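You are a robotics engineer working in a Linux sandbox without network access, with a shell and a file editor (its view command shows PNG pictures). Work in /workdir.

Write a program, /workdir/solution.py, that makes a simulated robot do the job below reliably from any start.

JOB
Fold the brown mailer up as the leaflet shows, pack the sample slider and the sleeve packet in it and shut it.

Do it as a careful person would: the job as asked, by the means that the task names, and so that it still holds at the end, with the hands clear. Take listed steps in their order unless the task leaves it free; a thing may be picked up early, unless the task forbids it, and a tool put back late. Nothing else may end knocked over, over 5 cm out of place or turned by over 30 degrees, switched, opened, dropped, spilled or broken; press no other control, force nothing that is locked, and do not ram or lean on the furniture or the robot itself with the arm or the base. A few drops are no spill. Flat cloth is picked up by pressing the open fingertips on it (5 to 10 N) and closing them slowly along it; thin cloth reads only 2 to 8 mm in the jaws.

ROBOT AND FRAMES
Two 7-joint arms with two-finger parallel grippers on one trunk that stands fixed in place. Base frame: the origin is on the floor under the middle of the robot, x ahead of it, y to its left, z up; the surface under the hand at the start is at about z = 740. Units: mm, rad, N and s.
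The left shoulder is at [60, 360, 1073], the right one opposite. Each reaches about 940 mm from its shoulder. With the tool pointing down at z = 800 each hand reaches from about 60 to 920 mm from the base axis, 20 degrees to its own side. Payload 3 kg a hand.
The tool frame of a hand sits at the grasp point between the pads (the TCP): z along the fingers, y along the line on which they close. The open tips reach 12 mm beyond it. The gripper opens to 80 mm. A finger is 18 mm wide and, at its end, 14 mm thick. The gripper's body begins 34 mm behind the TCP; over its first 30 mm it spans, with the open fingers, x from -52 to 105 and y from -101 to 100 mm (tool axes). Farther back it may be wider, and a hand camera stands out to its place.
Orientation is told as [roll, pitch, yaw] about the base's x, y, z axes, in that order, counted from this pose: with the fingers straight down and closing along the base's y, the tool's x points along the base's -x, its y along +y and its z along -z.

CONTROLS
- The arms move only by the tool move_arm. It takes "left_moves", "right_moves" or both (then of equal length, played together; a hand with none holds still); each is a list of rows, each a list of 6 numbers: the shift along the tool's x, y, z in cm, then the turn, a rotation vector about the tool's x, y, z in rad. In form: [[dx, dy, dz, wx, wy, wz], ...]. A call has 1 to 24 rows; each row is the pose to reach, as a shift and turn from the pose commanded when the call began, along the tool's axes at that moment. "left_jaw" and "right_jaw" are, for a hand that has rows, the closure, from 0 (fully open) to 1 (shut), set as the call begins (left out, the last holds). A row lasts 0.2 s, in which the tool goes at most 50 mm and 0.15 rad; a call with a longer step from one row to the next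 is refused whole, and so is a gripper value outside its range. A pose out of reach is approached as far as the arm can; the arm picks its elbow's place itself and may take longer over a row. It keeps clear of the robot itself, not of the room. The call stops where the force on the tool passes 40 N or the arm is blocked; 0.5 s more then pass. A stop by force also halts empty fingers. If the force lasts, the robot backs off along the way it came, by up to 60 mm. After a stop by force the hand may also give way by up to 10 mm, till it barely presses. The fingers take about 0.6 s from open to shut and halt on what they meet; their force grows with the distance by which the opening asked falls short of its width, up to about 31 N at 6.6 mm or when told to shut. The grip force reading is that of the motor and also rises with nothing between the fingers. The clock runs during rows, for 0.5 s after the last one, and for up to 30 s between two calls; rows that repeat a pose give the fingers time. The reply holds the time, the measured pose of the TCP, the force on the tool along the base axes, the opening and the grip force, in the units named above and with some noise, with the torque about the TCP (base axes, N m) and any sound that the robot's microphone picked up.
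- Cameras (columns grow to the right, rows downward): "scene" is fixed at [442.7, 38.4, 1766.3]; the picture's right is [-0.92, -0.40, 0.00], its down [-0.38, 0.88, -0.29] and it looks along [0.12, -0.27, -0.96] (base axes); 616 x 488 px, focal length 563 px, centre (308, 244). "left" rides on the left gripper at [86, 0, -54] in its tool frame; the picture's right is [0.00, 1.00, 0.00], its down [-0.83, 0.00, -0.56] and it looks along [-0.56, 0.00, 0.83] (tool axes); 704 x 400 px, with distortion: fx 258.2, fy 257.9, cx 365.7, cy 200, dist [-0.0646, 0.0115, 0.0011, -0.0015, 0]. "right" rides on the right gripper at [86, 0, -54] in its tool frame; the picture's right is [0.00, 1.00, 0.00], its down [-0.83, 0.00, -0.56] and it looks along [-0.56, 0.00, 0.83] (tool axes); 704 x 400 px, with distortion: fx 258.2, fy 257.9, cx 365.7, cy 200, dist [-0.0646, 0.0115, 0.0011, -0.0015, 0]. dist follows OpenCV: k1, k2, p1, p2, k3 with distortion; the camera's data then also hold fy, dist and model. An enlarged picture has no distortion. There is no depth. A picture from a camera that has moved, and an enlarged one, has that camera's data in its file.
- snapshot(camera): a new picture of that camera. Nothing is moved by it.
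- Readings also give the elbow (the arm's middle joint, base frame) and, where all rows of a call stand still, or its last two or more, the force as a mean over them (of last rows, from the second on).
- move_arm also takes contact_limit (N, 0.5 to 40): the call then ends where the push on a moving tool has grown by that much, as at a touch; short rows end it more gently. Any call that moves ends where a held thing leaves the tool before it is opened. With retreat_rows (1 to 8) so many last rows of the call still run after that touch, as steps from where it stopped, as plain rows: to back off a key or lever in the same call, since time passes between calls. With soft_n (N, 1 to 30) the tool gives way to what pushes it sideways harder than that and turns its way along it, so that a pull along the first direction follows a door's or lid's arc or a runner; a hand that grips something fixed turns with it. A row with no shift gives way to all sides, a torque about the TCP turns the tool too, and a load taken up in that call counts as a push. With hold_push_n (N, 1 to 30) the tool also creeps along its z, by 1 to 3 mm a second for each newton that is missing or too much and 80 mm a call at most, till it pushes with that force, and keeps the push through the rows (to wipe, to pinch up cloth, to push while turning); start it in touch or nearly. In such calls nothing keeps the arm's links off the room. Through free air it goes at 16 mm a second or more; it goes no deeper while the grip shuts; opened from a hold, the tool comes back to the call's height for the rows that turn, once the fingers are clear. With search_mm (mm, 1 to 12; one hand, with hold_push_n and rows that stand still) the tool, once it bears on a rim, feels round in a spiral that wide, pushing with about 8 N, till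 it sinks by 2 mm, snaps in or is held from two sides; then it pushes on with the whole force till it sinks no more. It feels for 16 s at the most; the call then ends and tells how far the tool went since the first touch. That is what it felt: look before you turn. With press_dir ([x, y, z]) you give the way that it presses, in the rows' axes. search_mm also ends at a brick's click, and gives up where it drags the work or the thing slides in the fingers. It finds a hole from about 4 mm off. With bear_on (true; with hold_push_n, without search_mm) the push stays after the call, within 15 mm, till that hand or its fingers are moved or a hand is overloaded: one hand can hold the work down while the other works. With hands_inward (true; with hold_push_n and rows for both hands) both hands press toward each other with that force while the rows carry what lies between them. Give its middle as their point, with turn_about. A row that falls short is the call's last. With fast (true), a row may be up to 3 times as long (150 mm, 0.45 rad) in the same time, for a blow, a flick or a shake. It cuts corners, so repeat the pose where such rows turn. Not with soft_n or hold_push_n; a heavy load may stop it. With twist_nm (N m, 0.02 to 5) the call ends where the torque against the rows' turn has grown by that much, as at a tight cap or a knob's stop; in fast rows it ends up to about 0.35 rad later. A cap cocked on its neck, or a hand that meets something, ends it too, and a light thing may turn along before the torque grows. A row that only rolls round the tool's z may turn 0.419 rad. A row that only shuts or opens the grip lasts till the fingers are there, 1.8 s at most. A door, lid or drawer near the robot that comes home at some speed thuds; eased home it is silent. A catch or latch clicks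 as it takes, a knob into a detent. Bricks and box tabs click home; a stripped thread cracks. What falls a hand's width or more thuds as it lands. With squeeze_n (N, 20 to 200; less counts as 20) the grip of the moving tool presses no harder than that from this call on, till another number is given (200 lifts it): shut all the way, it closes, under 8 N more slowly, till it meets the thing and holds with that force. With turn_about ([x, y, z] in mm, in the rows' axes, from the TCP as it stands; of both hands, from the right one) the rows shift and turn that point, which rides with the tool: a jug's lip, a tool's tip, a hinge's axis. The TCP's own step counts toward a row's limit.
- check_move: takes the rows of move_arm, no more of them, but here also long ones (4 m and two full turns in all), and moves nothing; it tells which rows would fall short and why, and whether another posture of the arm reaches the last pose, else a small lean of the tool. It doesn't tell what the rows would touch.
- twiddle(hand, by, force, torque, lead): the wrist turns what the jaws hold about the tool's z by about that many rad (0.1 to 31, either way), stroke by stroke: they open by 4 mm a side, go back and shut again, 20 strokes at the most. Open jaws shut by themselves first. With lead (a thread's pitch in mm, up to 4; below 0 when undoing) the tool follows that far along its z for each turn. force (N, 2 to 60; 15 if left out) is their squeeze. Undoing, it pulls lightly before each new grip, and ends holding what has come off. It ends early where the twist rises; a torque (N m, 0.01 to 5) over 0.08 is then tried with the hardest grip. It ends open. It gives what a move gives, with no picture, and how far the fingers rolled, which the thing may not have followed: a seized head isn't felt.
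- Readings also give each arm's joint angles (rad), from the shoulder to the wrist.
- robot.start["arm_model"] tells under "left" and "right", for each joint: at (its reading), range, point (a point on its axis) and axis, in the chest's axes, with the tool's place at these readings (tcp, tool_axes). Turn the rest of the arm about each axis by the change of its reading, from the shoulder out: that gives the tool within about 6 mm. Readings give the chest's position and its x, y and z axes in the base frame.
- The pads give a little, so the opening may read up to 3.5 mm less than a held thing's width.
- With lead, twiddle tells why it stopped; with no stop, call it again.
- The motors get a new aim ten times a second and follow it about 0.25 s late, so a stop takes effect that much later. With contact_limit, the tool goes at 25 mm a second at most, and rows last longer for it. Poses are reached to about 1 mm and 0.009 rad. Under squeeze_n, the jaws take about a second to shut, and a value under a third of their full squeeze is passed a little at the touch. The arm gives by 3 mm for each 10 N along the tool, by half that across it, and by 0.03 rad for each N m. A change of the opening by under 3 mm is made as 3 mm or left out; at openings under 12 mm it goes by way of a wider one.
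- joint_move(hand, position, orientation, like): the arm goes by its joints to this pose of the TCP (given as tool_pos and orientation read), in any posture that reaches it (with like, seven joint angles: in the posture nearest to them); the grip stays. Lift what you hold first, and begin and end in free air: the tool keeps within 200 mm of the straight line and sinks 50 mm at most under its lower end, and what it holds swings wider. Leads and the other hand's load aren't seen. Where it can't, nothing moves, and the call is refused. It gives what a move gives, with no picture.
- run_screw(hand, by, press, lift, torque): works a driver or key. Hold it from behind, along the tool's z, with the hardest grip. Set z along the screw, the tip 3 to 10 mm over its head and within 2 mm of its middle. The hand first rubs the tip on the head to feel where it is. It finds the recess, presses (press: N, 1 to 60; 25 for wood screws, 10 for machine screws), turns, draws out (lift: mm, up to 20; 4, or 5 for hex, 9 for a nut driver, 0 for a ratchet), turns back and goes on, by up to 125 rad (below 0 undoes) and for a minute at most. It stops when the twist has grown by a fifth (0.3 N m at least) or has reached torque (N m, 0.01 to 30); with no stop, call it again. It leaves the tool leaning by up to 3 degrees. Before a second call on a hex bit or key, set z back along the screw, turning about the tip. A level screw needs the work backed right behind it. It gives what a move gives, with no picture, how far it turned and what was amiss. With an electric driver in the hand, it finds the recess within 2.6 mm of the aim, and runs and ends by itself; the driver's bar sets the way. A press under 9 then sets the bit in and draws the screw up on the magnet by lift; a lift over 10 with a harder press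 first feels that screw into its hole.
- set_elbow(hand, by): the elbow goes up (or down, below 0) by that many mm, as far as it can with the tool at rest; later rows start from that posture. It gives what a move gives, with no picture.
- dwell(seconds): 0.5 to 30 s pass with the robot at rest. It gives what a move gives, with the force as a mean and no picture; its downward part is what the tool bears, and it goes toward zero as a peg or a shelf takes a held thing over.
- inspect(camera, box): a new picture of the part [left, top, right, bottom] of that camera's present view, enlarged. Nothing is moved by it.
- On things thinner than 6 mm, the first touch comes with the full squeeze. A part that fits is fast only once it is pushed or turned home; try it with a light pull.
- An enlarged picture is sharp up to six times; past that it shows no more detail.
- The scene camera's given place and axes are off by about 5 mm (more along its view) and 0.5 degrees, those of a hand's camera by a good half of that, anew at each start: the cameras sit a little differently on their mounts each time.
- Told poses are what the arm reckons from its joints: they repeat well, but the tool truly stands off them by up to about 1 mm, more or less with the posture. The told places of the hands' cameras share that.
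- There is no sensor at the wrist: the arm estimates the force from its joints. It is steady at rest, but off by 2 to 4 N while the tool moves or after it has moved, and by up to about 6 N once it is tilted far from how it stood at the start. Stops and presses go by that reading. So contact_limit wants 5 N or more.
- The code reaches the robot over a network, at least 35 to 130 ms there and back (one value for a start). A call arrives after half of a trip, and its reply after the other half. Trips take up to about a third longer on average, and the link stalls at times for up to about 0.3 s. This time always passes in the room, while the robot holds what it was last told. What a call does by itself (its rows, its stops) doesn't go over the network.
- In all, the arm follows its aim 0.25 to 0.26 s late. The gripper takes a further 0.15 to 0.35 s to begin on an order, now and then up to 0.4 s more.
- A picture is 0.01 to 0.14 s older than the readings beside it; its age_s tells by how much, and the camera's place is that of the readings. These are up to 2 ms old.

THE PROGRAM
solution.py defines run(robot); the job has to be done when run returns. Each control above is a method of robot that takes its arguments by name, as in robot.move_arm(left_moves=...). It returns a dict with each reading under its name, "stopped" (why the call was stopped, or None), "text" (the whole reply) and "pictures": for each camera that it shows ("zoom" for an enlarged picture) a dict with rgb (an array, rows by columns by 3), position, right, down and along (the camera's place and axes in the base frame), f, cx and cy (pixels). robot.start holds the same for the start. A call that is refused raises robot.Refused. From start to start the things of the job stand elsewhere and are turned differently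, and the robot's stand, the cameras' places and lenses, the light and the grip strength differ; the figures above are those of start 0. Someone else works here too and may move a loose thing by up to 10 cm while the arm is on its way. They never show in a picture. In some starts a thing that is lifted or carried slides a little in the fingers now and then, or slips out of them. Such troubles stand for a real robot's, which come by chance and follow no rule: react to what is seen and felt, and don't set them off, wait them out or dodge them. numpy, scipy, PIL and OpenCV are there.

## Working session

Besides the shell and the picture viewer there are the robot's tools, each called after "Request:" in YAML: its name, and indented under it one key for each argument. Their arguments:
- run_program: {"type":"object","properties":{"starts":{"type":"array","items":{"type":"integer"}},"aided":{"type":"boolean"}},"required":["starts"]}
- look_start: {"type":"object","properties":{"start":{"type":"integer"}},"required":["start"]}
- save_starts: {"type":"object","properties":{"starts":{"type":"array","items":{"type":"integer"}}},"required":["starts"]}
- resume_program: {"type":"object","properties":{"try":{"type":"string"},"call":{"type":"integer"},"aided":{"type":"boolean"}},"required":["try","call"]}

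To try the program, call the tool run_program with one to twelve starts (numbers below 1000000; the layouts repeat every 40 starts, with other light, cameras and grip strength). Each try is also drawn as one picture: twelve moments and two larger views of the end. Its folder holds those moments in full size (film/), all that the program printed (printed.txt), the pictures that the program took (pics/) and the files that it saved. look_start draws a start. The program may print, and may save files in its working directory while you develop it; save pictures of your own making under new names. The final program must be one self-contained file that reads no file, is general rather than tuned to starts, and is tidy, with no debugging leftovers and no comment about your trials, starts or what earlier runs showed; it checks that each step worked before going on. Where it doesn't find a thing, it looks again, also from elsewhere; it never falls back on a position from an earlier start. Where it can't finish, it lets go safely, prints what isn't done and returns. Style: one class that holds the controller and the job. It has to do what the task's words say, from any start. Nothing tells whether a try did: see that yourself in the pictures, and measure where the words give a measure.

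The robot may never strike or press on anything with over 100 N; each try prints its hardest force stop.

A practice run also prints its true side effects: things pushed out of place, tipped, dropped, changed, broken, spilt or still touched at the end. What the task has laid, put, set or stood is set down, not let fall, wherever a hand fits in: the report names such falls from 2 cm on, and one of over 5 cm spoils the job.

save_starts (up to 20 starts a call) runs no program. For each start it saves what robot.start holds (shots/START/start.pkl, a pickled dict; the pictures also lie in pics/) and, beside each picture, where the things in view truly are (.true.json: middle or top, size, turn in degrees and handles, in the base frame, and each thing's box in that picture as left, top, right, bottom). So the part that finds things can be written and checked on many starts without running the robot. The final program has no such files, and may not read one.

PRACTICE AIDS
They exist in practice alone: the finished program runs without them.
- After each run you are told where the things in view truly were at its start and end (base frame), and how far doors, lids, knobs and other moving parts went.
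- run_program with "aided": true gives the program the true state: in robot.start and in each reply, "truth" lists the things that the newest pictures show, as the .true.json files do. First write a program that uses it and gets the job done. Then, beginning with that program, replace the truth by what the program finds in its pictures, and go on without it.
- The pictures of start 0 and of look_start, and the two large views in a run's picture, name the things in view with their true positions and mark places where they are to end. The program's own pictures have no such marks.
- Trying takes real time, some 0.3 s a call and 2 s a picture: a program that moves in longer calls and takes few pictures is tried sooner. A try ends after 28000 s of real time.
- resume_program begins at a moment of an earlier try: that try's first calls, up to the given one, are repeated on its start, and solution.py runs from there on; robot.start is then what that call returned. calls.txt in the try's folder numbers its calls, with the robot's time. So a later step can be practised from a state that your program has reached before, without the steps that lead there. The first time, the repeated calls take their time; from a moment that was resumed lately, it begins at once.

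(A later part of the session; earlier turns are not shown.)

Request:
run_program:
  starts: [24,36,32,39,18,25,38,0,1,10,12,20]
  aided: true

```text
start 24: the program ran to its end; ended at 481 s after 244 calls; force stops 0; side effects: sample box front is still touched; picture: runs/066_start24/film.png
truly, at the start (base frame, mm): brown mailer middle [459.0, -36.0, 741.0], turned -96.0 degrees; sample slider middle [354.0, 345.0, 749.0], turned 176.0 degrees; brown mailer inside top [463.0, -37.0, 743.0], turned -96.0 degrees; sleeve packet middle [625.0, -344.0, 749.0], turned 163.0 degrees; brown mailer left inner wall middle [480.0, 157.0, 741.0], turned to 0.0 degrees (shut 90.0, open 0.0); brown mailer left wall top middle [476.0, 123.0, 741.0], turned to 0.0 degrees (shut 90.0, open 0.0); brown mailer right back ear middle [531.0, -158.0, 741.0], turned to 0.0 degrees (shut 90.0, open 0.0); brown mailer left outer wall middle [473.0, 88.0, 741.0], turned to -0.0 degrees (shut 90.0, open 0.0); brown mailer left back ear middle [555.0, 68.0, 741.0], turned to 0.0 degrees (shut 90.0, open 0.0); brown mailer right lid wing middle [617.0, -159.0, 741.0], turned to 0.0 degrees (shut 90.0, open 0.0); brown mailer right wall top middle [442.0, -195.0, 741.0], turned to 0.0 degrees (shut 90.0, open 0.0); brown mailer right outer wall middle [446.0, -161.0, 741.0], turned to -0.0 degrees (shut 90.0, open 0.0); brown mailer right inner wall middle [439.0, -229.0, 741.0], turned to 0.0 degrees (shut 90.0, open 0.0); brown mailer left lid wing middle [639.0, 50.0, 741.0], turned to 0.0 degrees (shut 90.0, open 0.0); brown mailer left front ear middle [388.0, 86.0, 741.0], turned to -0.0 degrees (shut 90.0, open 0.0); brown mailer back wall middle [544.0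, -45.0, 741.0], turned to -0.0 degrees (shut 90.0, open 0.0)
truly, at the end (base frame, mm): brown mailer middle [428.0, -1.0, 742.0], turned -89.0 degrees; sample slider middle [363.0, 412.0, 749.0], turned 176.0 degrees; brown mailer inside top [432.0, -1.0, 743.0], turned -89.0 degrees; sleeve packet middle [625.0, -344.0, 749.0], turned 163.0 degrees; brown mailer right inner wall middle [428.0, -87.0, 774.0], turned to 94.8 degrees (shut 90.0, open 0.0); brown mailer right wall top middle [428.0, -91.0, 805.0], turned to 84.5 degrees (shut 90.0, open 0.0); brown mailer right outer wall middle [429.0, -94.0, 773.0], turned to 89.6 degrees (shut 90.0, open 0.0); brown mailer front wall middle [373.0, -1.0, 773.0], turned to 89.4 degrees (shut 90.0, open 0.0); brown mailer left lid wing middle [485.0, 105.0, 857.0], turned to 0.1 degrees (shut 90.0, open 0.0); brown mailer left wall top middle [427.0, 89.0, 806.0], turned to 69.7 degrees (shut 90.0, open 0.0); brown mailer back wall middle [483.0, 0.0, 773.0], turned to 88.2 degrees (shut 90.0, open 0.0); brown mailer right lid wing middle [488.0, -105.0, 857.0], turned to -1.2 degrees (shut 90.0, open 0.0); brown mailer left outer wall middle [427.0, 93.0, 773.0], turned to 89.7 degrees (shut 90.0, open 0.0); brown mailer lid middle [486.0, 0.0, 857.0], turned to -1.1 degrees (shut 90.0, open 0.0); brown mailer left inner wall middle [427.0, 84.0, 776.0], turned to 106.3 degrees (shut 90.0, open 0.0); brown mailer left back ear middle [458.0, 90.0, 772.0], turned to 89.5 degrees (shut 90.0, open 0.0)
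truly, parts that move: brown mailer left inner wall turns from 90 (shut) to 0 (open) degrees: 0 at the start, 0 to 110 on the way, 106.3 at the end; brown mailer left wall top turns from 90 (shut) to 0 (open) degrees: 0 at the start, 0 to 99.1 on the way, 69.7 at the end; brown mailer right back ear turns from 90 (shut) to 0 (open) degrees: 0 at the start, -0.4 to 158.1 on the way, 89.5 at the end; brown mailer left outer wall turns from 90 (shut) to 0 (open) degrees: -0 at the start, -0.1 to 90.4 on the way, 89.7 at the end; brown mailer left back ear turns from 90 (shut) to 0 (open) degrees: 0 at the start, 0 to 161 on the way, 89.5 at the end; brown mailer right lid wing turns from 90 (shut) to 0 (open) degrees: 0 at the start, -1.4 to 2.4 on the way, -1.2 at the end; brown mailer right wall top turns from 90 (shut) to 0 (open) degrees: 0 at the start, 0 to 98.1 on the way, 84.5 at the end; brown mailer right outer wall turns from 90 (shut) to 0 (open) degrees: -0 at the start, -2.3 to 90.4 on the way, 89.6 at the end
FAILED Setback("the left wall's tabs did not click home") at left_side:1011 > roll_side:884

start 36: the program ran to its end; ended at 740 s after 377 calls; force stops 0; side effects: none; picture: runs/066_start36/film.png
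truly, at the start (base frame, mm): brown mailer middle [421.0, -101.0, 741.0], turned -59.0 degrees; sample slider middle [490.0, 164.0, 749.0], turned 137.0 degrees; brown mailer inside top [424.0, -99.0, 743.0], turned -59.0 degrees; sleeve packet middle [549.0, -454.0, 749.0], turned 54.0 degrees; brown mailer right inner wall middle [522.0, -267.0, 741.0], turned to 0.0 degrees (shut 90.0, open 0.0); brown mailer left lid wing middle [511.0, 77.0, 741.0], turned to 0.0 degrees (shut 90.0, open 0.0); brown mailer right wall top middle [504.0, -238.0, 741.0], turned to 0.0 degrees (shut 90.0, open 0.0); brown mailer right outer wall middle [486.0, -208.0, 741.0], turned to -0.0 degrees (shut 90.0, open 0.0); brown mailer left back ear middle [433.0, 40.0, 741.0], turned to 0.0 degrees (shut 90.0, open 0.0); brown mailer tuck flap middle [634.0, 29.0, 741.0], turned to -0.0 degrees (shut 90.0, open 0.0); brown mailer lid middle [565.0, -13.0, 741.0], turned to -0.0 degrees (shut 90.0, open 0.0); brown mailer right front ear middle [408.0, -242.0, 741.0], turned to -0.0 degrees (shut 90.0, open 0.0); brown mailer right back ear middle [552.0, -155.0, 741.0], turned to 0.0 degrees (shut 90.0, open 0.0); brown mailer back wall middle [494.0, -57.0, 741.0], turned to -0.0 degrees (shut 90.0, open 0.0); brown mailer left outer wall middle [356.0, 6.0, 741.0], turned to -0.0 degrees (shut 90.0, open 0.0); brown mailer left wall top middle [338.0, 35.0, 741.0], turned to 0.0 degrees (shut 90.0, open 0.0)
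truly, at the end (base frame, mm): brown mailer middle [488.0, 6.0, 741.0], turned -177.0 degrees; brown mailer right wall top middle [398.0, 1.0, 805.0], turned to 78.2 degrees (shut 90.0, open 0.0); brown mailer lid middle [488.0, 5.0, 803.0], turned to 91.0 degrees (shut 90.0, open 0.0); brown mailer front wall middle [485.0, 60.0, 773.0], turned to 89.5 degrees (shut 90.0, open 0.0); brown mailer tuck flap middle [485.0, 57.0, 773.0], turned to 88.6 degrees (shut 90.0, open 0.0); brown mailer back wall middle [491.0, -48.0, 773.0], turned to 90.8 degrees (shut 90.0, open 0.0); brown mailer right lid wing middle [407.0, 0.0, 780.0], turned to 92.1 degrees (shut 90.0, open 0.0); brown mailer right inner wall middle [401.0, 1.0, 775.0], turned to 101.0 degrees (shut 90.0, open 0.0); brown mailer right outer wall middle [394.0, 1.0, 773.0], turned to 89.7 degrees (shut 90.0, open 0.0); brown mailer left wall top middle [578.0, 10.0, 805.0], turned to 83.7 degrees (shut 90.0, open 0.0); brown mailer left inner wall middle [574.0, 10.0, 774.0], turned to 95.6 degrees (shut 90.0, open 0.0); brown mailer left outer wall middle [581.0, 11.0, 773.0], turned to 89.6 degrees (shut 90.0, open 0.0)
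truly, parts that move: brown mailer right inner wall turns from 90 (shut) to 0 (open) degrees: 0 at the start, 0 to 111.9 on the way, 101 at the end; brown mailer left lid wing turns from 90 (shut) to 0 (open) degrees: 0 at the start, -0.1 to 158.1 on the way, 89 at the end; brown mailer right wall top turns from 90 (shut) to 0 (open) degrees: 0 at the start, 0 to 80 on the way, 78.2 at the end; brown mailer right outer wall turns from 90 (shut) to 0 (open) degrees: -0 at the start, -2.5 to 90.4 on the way, 89.7 at the end; brown mailer left back ear turns from 90 (shut) to 0 (open) degrees: 0 at the start, -0.1 to 160 on the way, 89.5 at the end; brown mailer tuck flap turns from 90 (shut) to 0 (open) degrees: -0 at the start, -0 to 105.9 on the way, 88.6 at the end; brown mailer lid turns from 90 (shut) to 0 (open) degrees: -0 at the start, -3.9 to 91 on the way, 91 at the end; brown mailer right front ear turns from 90 (shut) to 0 (open) degrees: -0 at the start, -0 to 156.8 on the way, 89.5 at the end
OK

start 32: the program ran to its end; ended at 768 s after 391 calls; force stops 0; side effects: none; picture: runs/066_start32/film.png
truly, at the start (base frame, mm): brown mailer middle [473.0, -6.0, 741.0], turned -79.0 degrees; sample slider middle [587.0, 191.0, 749.0], turned -146.0 degrees; brown mailer inside top [477.0, -5.0, 743.0], turned -79.0 degrees; sleeve packet middle [578.0, -285.0, 749.0], turned -130.0 degrees; brown mailer left lid wing middle [619.0, 130.0, 741.0], turned to 0.0 degrees (shut 90.0, open 0.0); brown mailer left back ear middle [533.0, 122.0, 741.0], turned to 0.0 degrees (shut 90.0, open 0.0); brown mailer left inner wall middle [435.0, 184.0, 741.0], turned to 0.0 degrees (shut 90.0, open 0.0); brown mailer left wall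 top middle [441.0, 151.0, 741.0], turned to 0.0 degrees (shut 90.0, open 0.0); brown mailer left outer wall middle [448.0, 116.0, 741.0], turned to -0.0 degrees (shut 90.0, open 0.0); brown mailer right inner wall middle [511.0, -196.0, 741.0], turned to 0.0 degrees (shut 90.0, open 0.0); brown mailer right wall top middle [505.0, -163.0, 741.0], turned to 0.0 degrees (shut 90.0, open 0.0); brown mailer right front ear middle [413.0, -134.0, 741.0], turned to -0.0 degrees (shut 90.0, open 0.0); brown mailer right outer wall middle [498.0, -129.0, 741.0], turned to -0.0 degrees (shut 90.0, open 0.0); brown mailer lid middle [639.0, 27.0, 741.0], turned to -0.0 degrees (shut 90.0, open 0.0); brown mailer back wall middle [557.0, 11.0, 741.0], turned to -0.0 degrees (shut 90.0, open 0.0); brown mailer tuck flap middle [718.0, 43.0, 741.0], turned to -0.0 degrees (shut 90.0, open 0.0)
truly, at the end (base frame, mm): brown mailer right wall top middle [400.0, 6.0, 805.0], turned to 79.9 degrees (shut 90.0, open 0.0); brown mailer lid middle [490.0, 3.0, 802.0], turned to 91.5 degrees (shut 90.0, open 0.0); brown mailer front wall middle [492.0, 58.0, 773.0], turned to 89.3 degrees (shut 90.0, open 0.0); brown mailer tuck flap middle [492.0, 55.0, 772.0], turned to 88.1 degrees (shut 90.0, open 0.0); brown mailer back wall middle [489.0, -50.0, 773.0], turned to 91.0 degrees (shut 90.0, open 0.0); brown mailer right lid wing middle [409.0, 4.0, 779.0], turned to 91.2 degrees (shut 90.0, open 0.0); brown mailer right inner wall middle [404.0, 5.0, 775.0], turned to 99.4 degrees (shut 90.0, open 0.0); brown mailer right outer wall middle [397.0, 6.0, 773.0], turned to 89.6 degrees (shut 90.0, open 0.0); brown mailer left wall top middle [581.0, 1.0, 805.0], turned to 80.3 degrees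 (shut 90.0, open 0.0); brown mailer left inner wall middle [577.0, 1.0, 775.0], turned to 98.9 degrees (shut 90.0, open 0.0); brown mailer left outer wall middle [584.0, 1.0, 773.0], turned to 89.6 degrees (shut 90.0, open 0.0)
truly, parts that move: brown mailer left lid wing turns from 90 (shut) to 0 (open) degrees: 0 at the start, -0.3 to 159.2 on the way, 91.3 at the end; brown mailer left back ear turns from 90 (shut) to 0 (open) degrees: 0 at the start, -0.3 to 161.5 on the way, 89.5 at the end; brown mailer left inner wall turns from 90 (shut) to 0 (open) degrees: 0 at the start, 0 to 110.2 on the way, 98.9 at the end; brown mailer left wall top turns from 90 (shut) to 0 (open) degrees: 0 at the start, 0 to 99 on the way, 80.3 at the end; brown mailer left outer wall turns from 90 (shut) to 0 (open) degrees: -0 at the start, -0 to 90.4 on the way, 89.6 at the end; brown mailer right inner wall turns from 90 (shut) to 0 (open) degrees: 0 at the start, 0 to 111.7 on the way, 99.4 at the end; brown mailer right wall top turns from 90 (shut) to 0 (open) degrees: 0 at the start, 0 to 81.6 on the way, 79.9 at the end; brown mailer right front ear turns from 90 (shut) to 0 (open) degrees: -0 at the start, -0 to 155.1 on the way, 89.5 at the end
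OK

start 39: the program ran to its end; ended at 468 s after 231 calls; force stops 1, the hardest at 40 N; side effects: sample box front is still touched; sample box left side is still touched; sample box left inner is still touched; picture: runs/066_start39/film.png
truly, at the start (base frame, mm): brown mailer middle [407.0, -61.0, 741.0], turned -103.0 degrees; sample slider middle [437.0, 263.0, 749.0], turned 157.0 degrees; brown mailer inside top [411.0, -62.0, 743.0], turned -103.0 degrees; sleeve packet middle [516.0, -312.0, 749.0], turned 2.0 degrees; brown mailer right back ear middle [462.0, -191.0, 741.0], turned to 0.0 degrees (shut 90.0, open 0.0); brown mailer right wall top middle [370.0, -217.0, 741.0], turned to 0.0 degrees (shut 90.0, open 0.0); brown mailer right inner wall middle [362.0, -250.0, 741.0], turned to 0.0 degrees (shut 90.0, open 0.0); brown mailer right outer wall middle [378.0, -183.0, 741.0], turned to -0.0 degrees (shut 90.0, open 0.0); brown mailer right lid wing middle [548.0, -202.0, 741.0], turned to 0.0 degrees (shut 90.0, open 0.0); brown mailer back wall middle [490.0, -81.0, 741.0], turned to -0.0 degrees (shut 90.0, open 0.0); brown mailer right front ear middle [299.0, -152.0, 741.0], turned to -0.0 degrees (shut 90.0, open 0.0); brown mailer lid middle [572.0, -100.0, 741.0], turned to -0.0 degrees (shut 90.0, open 0.0); brown mailer tuck flap middle [650.0, -118.0, 741.0], turned to -0.0 degrees (shut 90.0, open 0.0); leaflet middle [881.0, 76.0, 873.0], turned -90.0 degrees; brown mailer left inner wall middle [451.0, 128.0, 741.0], turned to 0.0 degrees (shut 90.0, open 0.0); brown mailer front wall middle [324.0, -41.0, 741.0], turned to 0.0 degrees (shut 90.0, open 0.0)
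truly, at the end (base frame, mm): brown mailer middle [428.0, 0.0, 742.0], turned -90.0 degrees; sample slider middle [546.0, 296.0, 749.0], turned 157.0 degrees; brown mailer inside top [432.0, 0.0, 743.0], turned -90.0 degrees; sleeve packet middle [516.0, -312.0, 749.0], turned 2.0 degrees; brown mailer left inner wall middle [427.0, 87.0, 775.0], turned to 103.1 degrees (shut 90.0, open 0.0); brown mailer left outer wall middle [427.0, 94.0, 773.0], turned to 89.8 degrees (shut 90.0, open 0.0); brown mailer left wall top middle [427.0, 90.0, 805.0], turned to 77.2 degrees (shut 90.0, open 0.0); brown mailer left front ear middle [397.0, 90.0, 772.0], turned to 89.5 degrees (shut 90.0, open 0.0); brown mailer left back ear middle [459.0, 90.0, 772.0], turned to 89.5 degrees (shut 90.0, open 0.0); brown mailer right inner wall middle [428.0, -86.0, 775.0], turned to 99.7 degrees (shut 90.0, open 0.0); brown mailer right wall top middle [428.0, -90.0, 806.0], turned to 79.5 degrees (shut 90.0, open 0.0); brown mailer right outer wall middle [428.0, -93.0, 774.0], turned to 89.6 degrees (shut 90.0, open 0.0); brown mailer front wall middle [374.0, 0.0, 773.0], turned to 89.6 degrees (shut 90.0, open 0.0); brown mailer left lid wing middle [486.0, 106.0, 857.0], turned to -0.2 degrees (shut 90.0, open 0.0); brown mailer back wall middle [483.0, 0.0, 773.0], turned to 88.0 degrees (shut 90.0, open 0.0); brown mailer lid middle [487.0, 1.0, 857.0], turned to -0.9 degrees (shut 90.0, open 0.0)
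truly, parts that move: brown mailer right back ear turns from 90 (shut) to 0 (open) degrees: 0 at the start, -0.2 to 160.9 on the way, 89.5 at the end; brown mailer right wall top turns from 90 (shut) to 0 (open) degrees: 0 at the start, 0 to 80.9 on the way, 79.5 at the end; brown mailer right inner wall turns from 90 (shut) to 0 (open) degrees: 0 at the start, 0 to 111.7 on the way, 99.7 at the end; brown mailer right outer wall turns from 90 (shut) to 0 (open) degrees: -0 at the start, -2.6 to 90.3 on the way, 89.6 at the end; brown mailer right lid wing turns from 90 (shut) to 0 (open) degrees: 0 at the start, -1.3 to 2.5 on the way, -1.2 at the end; brown mailer back wall turns from 90 (shut) to 0 (open) degrees: -0 at the start, -0 to 137.6 on the way, 88 at the end; brown mailer right front ear turns from 90 (shut) to 0 (open) degrees: -0 at the start, -0 to 156.2 on the way, 89.5 at the end; brown mailer lid turns from 90 (shut) to 0 (open) degrees: -0 at the start, -1.3 to 1.4 on the way, -0.9 at the end
FAILED Setback('stopped in row 2 (right hand): the force on the tool passed its limit at 40 N (the readings are from after the stop); the commanded pose is now the measured one') at left_side:1011 > r

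start 18: the program ran to its end; ended at 370 s after 183 calls; force stops 1, the hardest at 40 N; side effects: sample box front is still touched; sample box right side is still touched; sample box right inner is still touched; picture: runs/066_start18/film.png
truly, at the start (base frame, mm): brown mailer middle [529.0, 9.0, 741.0], turned -117.0 degrees; sample slider middle [506.0, 357.0, 749.0], turned 129.0 degrees; brown mailer inside top [533.0, 7.0, 743.0], turned -117.0 degrees; sleeve packet middle [514.0, -287.0, 749.0], turned 17.0 degrees; brown mailer left inner wall middle [618.0, 182.0, 741.0], turned to 0.0 degrees (shut 90.0, open 0.0); brown mailer left front ear middle [506.0, 149.0, 741.0], turned to -0.0 degrees (shut 90.0, open 0.0); brown mailer left wall top middle [602.0, 151.0, 741.0], turned to 0.0 degrees (shut 90.0, open 0.0); brown mailer left outer wall middle [586.0, 120.0, 741.0], turned to -0.0 degrees (shut 90.0, open 0.0); brown mailer right lid wing middle [632.0, -162.0, 741.0], turned to 0.0 degrees (shut 90.0, open 0.0); brown mailer left back ear middle [656.0, 72.0, 741.0], turned to 0.0 degrees (shut 90.0, open 0.0); brown mailer right back ear middle [552.0, -130.0, 741.0], turned to 0.0 degrees (shut 90.0, open 0.0); brown mailer front wall middle [453.0, 48.0, 741.0], turned to 0.0 degrees (shut 90.0, open 0.0); brown mailer right inner wall middle [440.0, -164.0, 741.0], turned to 0.0 degrees (shut 90.0, open 0.0); brown mailer right wall top middle [456.0, -133.0, 741.0], turned to 0.0 degrees (shut 90.0, open 0.0); brown mailer tuck flap middle [751.0, -105.0, 741.0], turned to -0.0 degrees (shut 90.0, open 0.0); brown mailer lid middle [680.0, -68.0, 741.0], turned to -0.0 degrees (shut 90.0, open 0.0)
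truly, at the end (base frame, mm): brown mailer middle [428.0, -3.0, 742.0], turned -91.0 degrees; sample slider middle [506.0, 357.0, 749.0], turned 129.0 degrees; brown mailer inside top [432.0, -3.0, 743.0], turned -91.0 degrees; sleeve packet middle [525.0, -247.0, 749.0], turned 17.0 degrees; brown mailer right inner wall middle [426.0, -90.0, 776.0], turned to 109.5 degrees (shut 90.0, open 0.0); brown mailer right outer wall middle [426.0, -96.0, 774.0], turned to 90.0 degrees (shut 90.0, open 0.0); brown mailer left front ear middle [399.0, 87.0, 771.0], turned to 90.7 degrees (shut 90.0, open 0.0); brown mailer right wall top middle [426.0, -93.0, 806.0], turned to 70.6 degrees (shut 90.0, open 0.0); brown mailer right front ear middle [397.0, -92.0, 772.0], turned to 89.5 degrees (shut 90.0, open 0.0); brown mailer right back ear middle [458.0, -93.0, 773.0], turned to 89.5 degrees (shut 90.0, open 0.0); brown mailer front wall middle [374.0, -2.0, 773.0], turned to 90.9 degrees (shut 90.0, open 0.0); brown mailer left outer wall middle [430.0, 122.0, 742.0], turned to 0.7 degrees (shut 90.0, open 0.0); brown mailer left back ear middle [461.0, 87.0, 773.0], turned to 89.1 degrees (shut 90.0, open 0.0); brown mailer right lid wing middle [488.0, -109.0, 857.0], turned to -1.3 degrees (shut 90.0, open 0.0); brown mailer left wall top middle [430.0, 157.0, 742.0], turned to 0.0 degrees (shut 90.0, open 0.0); brown mailer back wall middle [483.0, -4.0, 773.0], turned to 86.9 degrees (shut 90.0, open 0.0)
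truly, parts that move: brown mailer left inner wall turns from 90 (shut) to 0 (open) degrees: 0 at the start, 0 to 0 on the way, -0 at the end; brown mailer left front ear turns from 90 (shut) to 0 (open) degrees: -0 at the start, -0.7 to 159.3 on the way, 90.7 at the end; brown mailer left wall top turns from 90 (shut) to 0 (open) degrees: 0 at the start, 0 to 0 on the way, 0 at the end; brown mailer left outer wall turns from 90 (shut) to 0 (open) degrees: -0 at the start, -0 to 8.1 on the way, 0.7 at the end; brown mailer right lid wing turns from 90 (shut) to 0 (open) degrees: 0 at the start, -1.3 to 1.3 on the way, -1.3 at the end; brown mailer left back ear turns from 90 (shut) to 0 (open) degrees: 0 at the start, -0.7 to 159.5 on the way, 89.1 at the end; brown mailer right back ear turns from 90 (shut) to 0 (open) degrees: 0 at the start, -0.3 to 163 on the way, 89.5 at the end; brown mailer front wall turns from 90 (shut) to 0 (open) degrees: 0 at the start, -4 to 93 on the way, 90.9 at the end
FAILED Setback('stopped in row 1 (left hand): the force on the tool passed its limit at 40 N (the readings are from after the stop); the commanded pose is now the measured one') at right_side:1003 > r

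start 25: the program ran to its end; ended at 810 s after 410 calls; force stops 0; side effects: none; picture: runs/066_start25/film.png
truly, at the start (base frame, mm): brown mailer middle [623.0, -51.0, 741.0], turned 177.0 degrees; sample slider middle [519.0, 128.0, 749.0], turned -45.0 degrees; brown mailer inside top [622.0, -55.0, 743.0], turned 177.0 degrees; sleeve packet middle [710.0, -425.0, 749.0], turned -9.0 degrees; brown mailer right front ear middle [513.0, 38.0, 741.0], turned to -0.0 degrees (shut 90.0, open 0.0); brown mailer front wall middle [627.0, 34.0, 741.0], turned to 0.0 degrees (shut 90.0, open 0.0); brown mailer tuck flap middle [611.0, -300.0, 741.0], turned to -0.0 degrees (shut 90.0, open 0.0); brown mailer right lid wing middle [510.0, -216.0, 741.0], turned to 0.0 degrees (shut 90.0, open 0.0); brown mailer right outer wall middle [498.0, -45.0, 741.0], turned to -0.0 degrees (shut 90.0, open 0.0); brown mailer right wall top middle [463.0, -43.0, 741.0], turned to -0.0 degrees (shut 90.0, open 0.0); brown mailer lid middle [615.0, -220.0, 741.0], turned to -0.0 degrees (shut 90.0, open 0.0); brown mailer right inner wall middle [429.0, -42.0, 741.0], turned to -0.0 degrees (shut 90.0, open 0.0); brown mailer left front ear middle [740.0, 28.0, 741.0], turned to -0.0 degrees (shut 90.0, open 0.0); brown mailer right back ear middle [505.0, -130.0, 741.0], turned to 0.0 degrees (shut 90.0, open 0.0); brown mailer left lid wing middle [720.0, -225.0, 741.0], turned to 0.0 degrees (shut 90.0, open 0.0); brown mailer back wall middle [619.0, -137.0, 741.0], turned to -0.0 degrees (shut 90.0, open 0.0)
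truly, at the end (base frame, mm): brown mailer right wall top middle [435.0, 3.0, 805.0], turned to 78.7 degrees (shut 90.0, open 0.0); brown mailer lid middle [526.0, 3.0, 802.0], turned to 91.5 degrees (shut 90.0, open 0.0); brown mailer front wall middle [525.0, 58.0, 773.0], turned to 89.5 degrees (shut 90.0, open 0.0); brown mailer tuck flap middle [525.0, 55.0, 772.0], turned to 88.1 degrees (shut 90.0, open 0.0); brown mailer back wall middle [526.0, -50.0, 773.0], turned to 90.9 degrees (shut 90.0, open 0.0); brown mailer right lid wing middle [444.0, 2.0, 779.0], turned to 90.1 degrees (shut 90.0, open 0.0); brown mailer right outer wall middle [432.0, 3.0, 773.0], turned to 89.7 degrees (shut 90.0, open 0.0); brown mailer left wall top middle [616.0, 4.0, 805.0], turned to 82.4 degrees (shut 90.0, open 0.0); brown mailer left inner wall middle [612.0, 4.0, 774.0], turned to 96.9 degrees (shut 90.0, open 0.0); brown mailer left outer wall middle [619.0, 4.0, 773.0], turned to 89.6 degrees (shut 90.0, open 0.0)
truly, parts that move: brown mailer right front ear turns from 90 (shut) to 0 (open) degrees: -0 at the start, -0 to 154.6 on the way, 89.5 at the end; brown mailer front wall turns from 90 (shut) to 0 (open) degrees: 0 at the start, -4.1 to 93.4 on the way, 89.5 at the end; brown mailer tuck flap turns from 90 (shut) to 0 (open) degrees: -0 at the start, -0 to 105.9 on the way, 88.1 at the end; brown mailer right lid wing turns from 90 (shut) to 0 (open) degrees: 0 at the start, -1.4 to 157.9 on the way, 90.1 at the end; brown mailer right outer wall turns from 90 (shut) to 0 (open) degrees: -0 at the start, -2.5 to 90.4 on the way, 89.7 at the end; brown mailer right wall top turns from 90 (shut) to 0 (open) degrees: -0 at the start, -0 to 79.9 on the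 way, 78.7 at the end; brown mailer lid turns from 90 (shut) to 0 (open) degrees: -0 at the start, -4.5 to 91.5 on the way, 91.5 at the end; brown mailer right inner wall turns from 90 (shut) to 0 (open) degrees: -0 at the start, -0 to 111.4 on the way, 100.5 at the end
OK

start 38: the program ran to its end; ended at 189 s after 112 calls; force stops 1, the hardest at 40 N; side effects: sample box is still touched; sample box front is still touched; picture: runs/066_start38/film.png
truly, at the start (base frame, mm): brown mailer middle [619.0, 68.0, 741.0], turned 43.0 degrees; sample slider middle [653.0, 378.0, 749.0], turned 166.0 degrees; brown mailer inside top [616.0, 71.0, 743.0], turned 43.0 degrees; sleeve packet middle [777.0, -148.0, 749.0], turned -39.0 degrees; brown mailer right lid wing middle [579.0, 264.0, 741.0], turned to 0.0 degrees (shut 90.0, open 0.0); brown mailer left inner wall middle [477.0, -65.0, 741.0], turned to 0.0 degrees (shut 90.0, open 0.0); brown mailer right back ear middle [644.0, 208.0, 741.0], turned to 0.0 degrees (shut 90.0, open 0.0); brown mailer left wall top middle [502.0, -41.0, 741.0], turned to 0.0 degrees (shut 90.0, open 0.0); brown mailer tuck flap middle [448.0, 250.0, 741.0], turned to -0.0 degrees (shut 90.0, open 0.0); brown mailer lid middle [503.0, 192.0, 741.0], turned to -0.0 degrees (shut 90.0, open 0.0); brown mailer left front ear middle [594.0, -71.0, 741.0], turned to -0.0 degrees (shut 90.0, open 0.0); brown mailer left outer wall middle [528.0, -17.0, 741.0], turned to -0.0 degrees (shut 90.0, open 0.0); brown mailer back wall middle [560.0, 131.0, 741.0], turned to -0.0 degrees (shut 90.0, open 0.0); brown mailer left back ear middle [478.0, 52.0, 741.0], turned to 0.0 degrees (shut 90.0, open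 0.0); brown mailer right wall top middle [735.0, 178.0, 741.0], turned to 0.0 degrees (shut 90.0, open 0.0); brown mailer right outer wall middle [710.0, 154.0, 741.0], turned to -0.0 degrees (shut 90.0, open 0.0)
truly, at the end (base frame, mm): brown mailer middle [556.0, 2.0, 741.0], turned -85.0 degrees; sample slider middle [653.0, 378.0, 749.0], turned 166.0 degrees; brown mailer inside top [560.0, 2.0, 743.0], turned -85.0 degrees; sleeve packet middle [739.0, -289.0, 749.0], turned -39.0 degrees; brown mailer right front ear middle [492.0, -117.0, 765.0], turned to 1.3 degrees (shut 90.0, open 0.0); brown mailer front wall middle [482.0, -4.0, 765.0], turned to 49.6 degrees (shut 90.0, open 0.0); brown mailer back wall middle [641.0, 9.0, 741.0], turned to -0.0 degrees (shut 90.0, open 0.0); brown mailer left outer wall middle [546.0, 127.0, 742.0], turned to 0.0 degrees (shut 90.0, open 0.0); brown mailer left back ear middle [631.0, 122.0, 742.0], turned to 1.3 degrees (shut 90.0, open 0.0); brown mailer right outer wall middle [566.0, -123.0, 742.0], turned to 0.0 degrees (shut 90.0, open 0.0); brown mailer left front ear middle [474.0, 109.0, 764.0], turned to 0.0 degrees (shut 90.0, open 0.0); brown mailer left wall top middle [543.0, 161.0, 742.0], turned to 0.0 degrees (shut 90.0, open 0.0); brown mailer right wall top middle [569.0, -157.0, 742.0], turned to 0.1 degrees (shut 90.0, open 0.0); brown mailer lid middle [725.0, 15.0, 742.0], turned to 0.0 degrees (shut 90.0, open 0.0); brown mailer right back ear middle [649.0, -105.0, 742.0], turned to 0.1 degrees (shut 90.0, open 0.0); brown mailer left inner wall middle [541.0, 195.0, 742.0], turned to 0.0 degrees (shut 90.0, open 0.0)
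truly, parts that move: brown mailer right lid wing turns from 90 (shut) to 0 (open) degrees: 0 at the start, 0 to 0.1 on the way, 0.1 at the end; brown mailer left inner wall turns from 90 (shut) to 0 (open) degrees: 0 at the start, 0 to 0 on the way, 0 at the end; brown mailer right back ear turns from 90 (shut) to 0 (open) degrees: 0 at the start, 0 to 1.5 on the way, 0.1 at the end; brown mailer left wall top turns from 90 (shut) to 0 (open) degrees: 0 at the start, 0 to 0 on the way, 0 at the end; brown mailer tuck flap turns from 90 (shut) to 0 (open) degrees: -0 at the start, -0 to -0 on the way, -0 at the end; brown mailer lid turns from 90 (shut) to 0 (open) degrees: -0 at the start, -0 to -0 on the way, 0 at the end; brown mailer left front ear turns from 90 (shut) to 0 (open) degrees: -0 at the start, -0 to 1 on the way, 0 at the end; brown mailer left outer wall turns from 90 (shut) to 0 (open) degrees: -0 at the start, -0.1 to 0.1 on the way, 0 at the end
FAILED Setback('stopped in row 4 (right hand): the force on the tool passed its limit at 40 N (the readings are from after the stop); the commanded pose is now the measured one') at raise_walls:751 >

start 0: the program ran to its end; ended at 161 s after 92 calls; force stops 1, the hardest at 49 N; side effects: sample box front is still touched; picture: runs/066_start0/film.png
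truly, at the start (base frame, mm): brown mailer middle [585.0, -96.0, 741.0], turned -168.0 degrees; sample slider middle [597.0, 146.0, 749.0], turned -123.0 degrees; brown mailer inside top [586.0, -100.0, 743.0], turned -168.0 degrees; sleeve packet middle [521.0, -442.0, 749.0], turned -85.0 degrees; brown mailer front wall middle [567.0, -13.0, 741.0], turned to 0.0 degrees (shut 90.0, open 0.0); brown mailer left front ear middle [679.0, 10.0, 741.0], turned to -0.0 degrees (shut 90.0, open 0.0); brown mailer tuck flap middle [639.0, -340.0, 741.0], turned to -0.0 degrees (shut 90.0, open 0.0); brown mailer right lid wing middle [519.0, -284.0, 741.0], turned to 0.0 degrees (shut 90.0, open 0.0); brown mailer lid middle [622.0, -262.0, 741.0], turned to -0.0 degrees (shut 90.0, open 0.0); brown mailer right front ear middle [456.0, -38.0, 741.0], turned to -0.0 degrees (shut 90.0, open 0.0); brown mailer back wall middle [604.0, -180.0, 741.0], turned to -0.0 degrees (shut 90.0, open 0.0); brown mailer right back ear middle [492.0, -203.0, 741.0], turned to 0.0 degrees (shut 90.0, open 0.0); brown mailer left lid wing middle [724.0, -240.0, 741.0], turned to 0.0 degrees (shut 90.0, open 0.0); brown mailer left outer wall middle [708.0, -70.0, 741.0], turned to -0.0 degrees (shut 90.0, open 0.0); brown mailer left wall top middle [742.0, -62.0, 741.0], turned to 0.0 degrees (shut 90.0, open 0.0); brown mailer left inner wall middle [775.0, -55.0, 741.0], turned to 0.0 degrees (shut 90.0, open 0.0)
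truly, at the end (base frame, mm): brown mailer middle [458.0, -1.0, 796.0], turned -91.0 degrees; sample slider middle [689.0, 276.0, 749.0], turned -124.0 degrees; brown mailer inside top [460.0, -1.0, 792.0], turned -91.0 degrees; sleeve packet middle [521.0, -442.0, 749.0], turned -85.0 degrees; brown mailer right front ear middle [442.0, -115.0, 877.0], turned to 0.0 degrees (shut 90.0, open 0.0); brown mailer front wall middle [444.0, -2.0, 879.0], turned to 13.9 degrees (shut 90.0, open 0.0); brown mailer right outer wall middle [455.0, -126.0, 795.0], turned to 0.1 degrees (shut 90.0, open 0.0); brown mailer right wall top middle [454.0, -161.0, 794.0], turned to 0.0 degrees (shut 90.0, open 0.0); brown mailer right inner wall middle [454.0, -195.0, 794.0], turned to -0.0 degrees (shut 90.0, open 0.0); brown mailer right back ear middle [499.0, -115.0, 742.0], turned to 0.4 degrees (shut 90.0, open 0.0); brown mailer left front ear middle [446.0, 112.0, 879.0], turned to 0.5 degrees (shut 90.0, open 0.0); brown mailer back wall middle [503.0, -2.0, 743.0], turned to 74.7 degrees (shut 90.0, open 0.0); brown mailer left lid wing middle [589.0, 102.0, 743.0], turned to 0.2 degrees (shut 90.0, open 0.0); brown mailer left inner wall middle [462.0, 193.0, 797.0], turned to -0.0 degrees (shut 90.0, open 0.0); brown mailer left wall top middle [461.0, 159.0, 797.0], turned to 0.0 degrees (shut 90.0, open 0.0); brown mailer right lid wing middle [585.0, -109.0, 742.0], turned to 0.4 degrees (shut 90.0, open 0.0)
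truly, parts that move: brown mailer front wall turns from 90 (shut) to 0 (open) degrees: 0 at the start, -1.5 to 89.9 on the way, 13.9 at the end; brown mailer left front ear turns from 90 (shut) to 0 (open) degrees: -0 at the start, -0 to 1 on the way, 0.5 at the end; brown mailer tuck flap turns from 90 (shut) to 0 (open) degrees: -0 at the start, -0 to 0.8 on the way, 0.8 at the end; brown mailer right lid wing turns from 90 (shut) to 0 (open) degrees: 0 at the start, 0 to 0.4 on the way, 0.4 at the end; brown mailer lid turns from 90 (shut) to 0 (open) degrees: -0 at the start, -0.5 to 3.1 on the way, 3.1 at the end; brown mailer right front ear turns from 90 (shut) to 0 (open) degrees: -0 at the start, -0 to -0 on the way, 0 at the end; brown mailer back wall turns from 90 (shut) to 0 (open) degrees: -0 at the start, -2.1 to 138.4 on the way, 74.7 at the end; brown mailer right back ear turns from 90 (shut) to 0 (open) degrees: 0 at the start, -0.8 to 0.6 on the way, 0.4 at the end
FAILED Setback('stopped in row 14 (right hand): the force on the tool passed its limit at 49 N (the readings are from after the stop); the commanded pose is now the measured one') at raise_walls:763 >

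start 1: the program ran to its end; ended at 145 s after 89 calls; force stops 1, the hardest at 40 N; side effects: sample box back is still touched; picture: runs/066_start1/film.png
truly, at the start (base frame, mm): brown mailer middle [559.0, 3.0, 741.0], turned -170.0 degrees; sample slider middle [496.0, 214.0, 749.0], turned -14.0 degrees; brown mailer inside top [560.0, -1.0, 743.0], turned -170.0 degrees; sleeve packet middle [485.0, -307.0, 749.0], turned 72.0 degrees; brown mailer front wall middle [544.0, 86.0, 741.0], turned to 0.0 degrees (shut 90.0, open 0.0); brown mailer right front ear middle [432.0, 65.0, 741.0], turned to -0.0 degrees (shut 90.0, open 0.0); brown mailer right lid wing middle [486.0, -183.0, 741.0], turned to 0.0 degrees (shut 90.0, open 0.0); brown mailer left front ear middle [656.0, 106.0, 741.0], turned to -0.0 degrees (shut 90.0, open 0.0); brown mailer right back ear middle [463.0, -101.0, 741.0], turned to 0.0 degrees (shut 90.0, open 0.0); brown mailer lid middle [590.0, -164.0, 741.0], turned to -0.0 degrees (shut 90.0, open 0.0); brown mailer tuck flap middle [604.0, -243.0, 741.0], turned to -0.0 degrees (shut 90.0, open 0.0); brown mailer back wall middle [575.0, -82.0, 741.0], turned to -0.0 degrees (shut 90.0, open 0.0); brown mailer right outer wall middle [436.0, -20.0, 741.0], turned to -0.0 degrees (shut 90.0, open 0.0); brown mailer left outer wall middle [682.0, 25.0, 741.0], turned to -0.0 degrees (shut 90.0, open 0.0); brown mailer right wall top middle [402.0, -26.0, 741.0], turned to 0.0 degrees (shut 90.0, open 0.0); brown mailer right inner wall middle [368.0, -33.0, 741.0], turned to 0.0 degrees (shut 90.0, open 0.0)
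truly, at the end (base frame, mm): brown mailer middle [422.0, 1.0, 743.0], turned -91.0 degrees; sample slider middle [549.0, 308.0, 749.0], turned -15.0 degrees; brown mailer inside top [426.0, 1.0, 744.0], turned -91.0 degrees; sleeve packet middle [519.0, -354.0, 749.0], turned 72.0 degrees; brown mailer right front ear middle [336.0, -112.0, 742.0], turned to 1.3 degrees (shut 90.0, open 0.0); brown mailer back wall middle [508.0, -1.0, 742.0], turned to 1.3 degrees (shut 90.0, open 0.0); brown mailer front wall middle [337.0, 2.0, 741.0], turned to -6.2 degrees (shut 90.0, open 0.0); brown mailer left back ear middle [508.0, 113.0, 742.0], turned to 0.3 degrees (shut 90.0, open 0.0); brown mailer right outer wall middle [420.0, -124.0, 743.0], turned to 0.3 degrees (shut 90.0, open 0.0); brown mailer left outer wall middle [424.0, 126.0, 743.0], turned to 0.3 degrees (shut 90.0, open 0.0); brown mailer lid middle [592.0, -2.0, 742.0], turned to 0.3 degrees (shut 90.0, open 0.0); brown mailer right wall top middle [420.0, -159.0, 743.0], turned to 0.1 degrees (shut 90.0, open 0.0); brown mailer left lid wing middle [593.0, 103.0, 742.0], turned to 0.3 degrees (shut 90.0, open 0.0); brown mailer left wall top middle [425.0, 160.0, 743.0], turned to 0.0 degrees (shut 90.0, open 0.0); brown mailer right inner wall middle [419.0, -193.0, 743.0], turned to -0.0 degrees (shut 90.0, open 0.0); brown mailer right back ear middle [504.0, -114.0, 742.0], turned to 0.6 degrees (shut 90.0, open 0.0)
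truly, parts that move: brown mailer front wall turns from 90 (shut) to 0 (open) degrees: 0 at the start, -6.2 to 0 on the way, -6.2 at the end; brown mailer right front ear turns from 90 (shut) to 0 (open) degrees: -0 at the start, -0 to 1.3 on the way, 1.3 at the end; brown mailer right lid wing turns from 90 (shut) to 0 (open) degrees: 0 at the start, 0 to 0 on the way, 0 at the end; brown mailer left front ear turns from 90 (shut) to 0 (open) degrees: -0 at the start, -0 to 0.8 on the way, 0.8 at the end; brown mailer right back ear turns from 90 (shut) to 0 (open) degrees: 0 at the start, 0 to 0.6 on the way, 0.6 at the end; brown mailer lid turns from 90 (shut) to 0 (open) degrees: -0 at the start, -0 to 0.3 on the way, 0.3 at the end; brown mailer tuck flap turns from 90 (shut) to 0 (open) degrees: -0 at the start, -0 to -0 on the way, 0 at the end; brown mailer back wall turns from 90 (shut) to 0 (open) degrees: -0 at the start, -0 to 1.3 on the way, 1.3 at the end
FAILED Setback('stopped in row 6 (left hand): the force on the tool passed its limit at 40 N (the readings are from after the stop); the commanded pose is now the measured one') at raise_walls:747 > s

start 10: the program ran to its end; ended at 168 s after 97 calls; force stops 1, the hardest at 40 N; side effects: sample box is still touched; sample box front is still touched; picture: runs/066_start10/film.png
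truly, at the start (base frame, mm): brown mailer middle [578.0, -39.0, 741.0], turned 147.0 degrees; sample slider middle [610.0, 168.0, 749.0], turned -96.0 degrees; brown mailer inside top [575.0, -42.0, 743.0], turned 147.0 degrees; sleeve packet middle [494.0, -410.0, 749.0], turned 8.0 degrees; brown mailer tuck flap middle [440.0, -247.0, 741.0], turned to -0.0 degrees (shut 90.0, open 0.0); brown mailer lid middle [484.0, -180.0, 741.0], turned to -0.0 degrees (shut 90.0, open 0.0); brown mailer right front ear middle [529.0, 94.0, 741.0], turned to -0.0 degrees (shut 90.0, open 0.0); brown mailer front wall middle [625.0, 32.0, 741.0], turned to 0.0 degrees (shut 90.0, open 0.0); brown mailer left lid wing middle [572.0, -238.0, 741.0], turned to 0.0 degrees (shut 90.0, open 0.0); brown mailer right lid wing middle [396.0, -122.0, 741.0], turned to 0.0 degrees (shut 90.0, open 0.0); brown mailer right outer wall middle [473.0, 30.0, 741.0], turned to -0.0 degrees (shut 90.0, open 0.0); brown mailer back wall middle [530.0, -110.0, 741.0], turned to -0.0 degrees (shut 90.0, open 0.0); brown mailer right wall top middle [444.0, 49.0, 741.0], turned to -0.0 degrees (shut 90.0, open 0.0); brown mailer right inner wall middle [416.0, 68.0, 741.0], turned to 0.0 degrees (shut 90.0, open 0.0); brown mailer left back ear middle [626.0, -172.0, 741.0], turned to 0.0 degrees (shut 90.0, open 0.0); brown mailer left front ear middle [719.0, -31.0, 741.0], turned to -0.0 degrees (shut 90.0, open 0.0)
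truly, at the end (base frame, mm): brown mailer middle [499.0, 5.0, 742.0], turned -79.0 degrees; sample slider middle [692.0, 277.0, 749.0], turned -96.0 degrees; brown mailer inside top [503.0, 5.0, 743.0], turned -79.0 degrees; sleeve packet middle [494.0, -410.0, 749.0], turned 8.0 degrees; brown mailer back wall middle [583.0, 21.0, 741.0], turned to 0.3 degrees (shut 90.0, open 0.0); brown mailer right front ear middle [450.0, -121.0, 766.0], turned to 0.6 degrees (shut 90.0, open 0.0); brown mailer front wall middle [427.0, -10.0, 767.0], turned to 51.2 degrees (shut 90.0, open 0.0); brown mailer left back ear middle [560.0, 133.0, 742.0], turned to 0.7 degrees (shut 90.0, open 0.0); brown mailer left outer wall middle [475.0, 127.0, 742.0], turned to 0.5 degrees (shut 90.0, open 0.0); brown mailer right outer wall middle [524.0, -118.0, 742.0], turned to 0.0 degrees (shut 90.0, open 0.0); brown mailer lid middle [666.0, 38.0, 742.0], turned to 0.0 degrees (shut 90.0, open 0.0); brown mailer left front ear middle [406.0, 102.0, 766.0], turned to 1.0 degrees (shut 90.0, open 0.0); brown mailer left wall top middle [468.0, 161.0, 742.0], turned to -0.0 degrees (shut 90.0, open 0.0); brown mailer right back ear middle [604.0, -91.0, 742.0], turned to 0.7 degrees (shut 90.0, open 0.0); brown mailer right wall top middle [530.0, -152.0, 742.0], turned to -0.1 degrees (shut 90.0, open 0.0); brown mailer left lid wing middle [645.0, 141.0, 742.0], turned to 0.1 degrees (shut 90.0, open 0.0)
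truly, parts that move: brown mailer tuck flap turns from 90 (shut) to 0 (open) degrees: -0 at the start, -0 to -0 on the way, -0 at the end; brown mailer lid turns from 90 (shut) to 0 (open) degrees: -0 at the start, -0 to -0 on the way, 0 at the end; brown mailer right front ear turns from 90 (shut) to 0 (open) degrees: -0 at the start, -0 to 0.6 on the way, 0.6 at the end; brown mailer front wall turns from 90 (shut) to 0 (open) degrees: 0 at the start, 0 to 60.6 on the way, 51.2 at the end; brown mailer left lid wing turns from 90 (shut) to 0 (open) degrees: 0 at the start, 0 to 0.1 on the way, 0.1 at the end; brown mailer right lid wing turns from 90 (shut) to 0 (open) degrees: 0 at the start, 0 to 0 on the way, 0 at the end; brown mailer right outer wall turns from 90 (shut) to 0 (open) degrees: -0 at the start, -0 to -0 on the way, 0 at the end; brown mailer back wall turns from 90 (shut) to 0 (open) degrees: -0 at the start, -0 to 0.3 on the way, 0.3 at the end
FAILED Setback('stopped in row 1 (left hand): the force on the tool passed its limit at 40 N (the readings are from after the stop); the commanded pose is now the measured one') at raise_walls:750 > j

start 12: the program ran to its end; ended at 352 s after 179 calls; force stops 0; side effects: sample box front is still touched; sample box right back ear is still touched; picture: runs/066_start12/film.png
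truly, at the start (base frame, mm): brown mailer middle [583.0, 60.0, 741.0], turned 70.0 degrees; sample slider middle [728.0, 445.0, 749.0], turned 144.0 degrees; brown mailer inside top [579.0, 61.0, 743.0], turned 70.0 degrees; sleeve packet middle [585.0, -235.0, 749.0], turned -30.0 degrees; brown mailer right inner wall middle [648.0, 243.0, 741.0], turned to 0.0 degrees (shut 90.0, open 0.0); brown mailer right wall top middle [637.0, 211.0, 741.0], turned to 0.0 degrees (shut 90.0, open 0.0); brown mailer right outer wall middle [625.0, 178.0, 741.0], turned to -0.0 degrees (shut 90.0, open 0.0); brown mailer right back ear middle [542.0, 195.0, 741.0], turned to 0.0 degrees (shut 90.0, open 0.0); brown mailer right front ear middle [700.0, 139.0, 741.0], turned to -0.0 degrees (shut 90.0, open 0.0); brown mailer left wall top middle [530.0, -91.0, 741.0], turned to 0.0 degrees (shut 90.0, open 0.0); brown mailer left inner wall middle [518.0, -123.0, 741.0], turned to 0.0 degrees (shut 90.0, open 0.0); brown mailer left outer wall middle [541.0, -58.0, 741.0], turned to -0.0 degrees (shut 90.0, open 0.0); brown mailer right lid wing middle [458.0, 216.0, 741.0], turned to 0.0 degrees (shut 90.0, open 0.0); brown mailer left front ear middle [624.0, -75.0, 741.0], turned to -0.0 degrees (shut 90.0, open 0.0); brown mailer left back ear middle [466.0, -19.0, 741.0], turned to 0.0 degrees (shut 90.0, open 0.0); brown mailer back wall middle [502.0, 88.0, 741.0], turned to -0.0 degrees (shut 90.0, open 0.0)
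truly, at the end (base frame, mm): brown mailer middle [471.0, 0.0, 742.0], turned -88.0 degrees; sample slider middle [728.0, 445.0, 749.0], turned 144.0 degrees; brown mailer inside top [475.0, 0.0, 743.0], turned -88.0 degrees; sleeve packet middle [598.0, -320.0, 749.0], turned -30.0 degrees; brown mailer left front ear middle [435.0, 89.0, 774.0], turned to 89.9 degrees (shut 90.0, open 0.0); brown mailer right back ear middle [524.0, -67.0, 774.0], turned to 151.3 degrees (shut 90.0, open 0.0); brown mailer right outer wall middle [474.0, -125.0, 742.0], turned to 0.1 degrees (shut 90.0, open 0.0); brown mailer right front ear middle [440.0, -91.0, 774.0], turned to 88.7 degrees (shut 90.0, open 0.0); brown mailer right wall top middle [475.0, -160.0, 742.0], turned to 0.1 degrees (shut 90.0, open 0.0); brown mailer front wall middle [413.0, -1.0, 773.0], turned to 84.0 degrees (shut 90.0, open 0.0); brown mailer left outer wall middle [467.0, 125.0, 742.0], turned to 0.2 degrees (shut 90.0, open 0.0); brown mailer right lid wing middle [561.0, -102.0, 852.0], turned to 0.4 degrees (shut 90.0, open 0.0); brown mailer left back ear middle [508.0, 90.0, 777.0], turned to 92.5 degrees (shut 90.0, open 0.0); brown mailer right inner wall middle [476.0, -194.0, 742.0], turned to -0.0 degrees (shut 90.0, open 0.0); brown mailer left wall top middle [466.0, 160.0, 742.0], turned to 0.1 degrees (shut 90.0, open 0.0); brown mailer back wall middle [534.0, 2.0, 772.0], turned to 73.2 degrees (shut 90.0, open 0.0)
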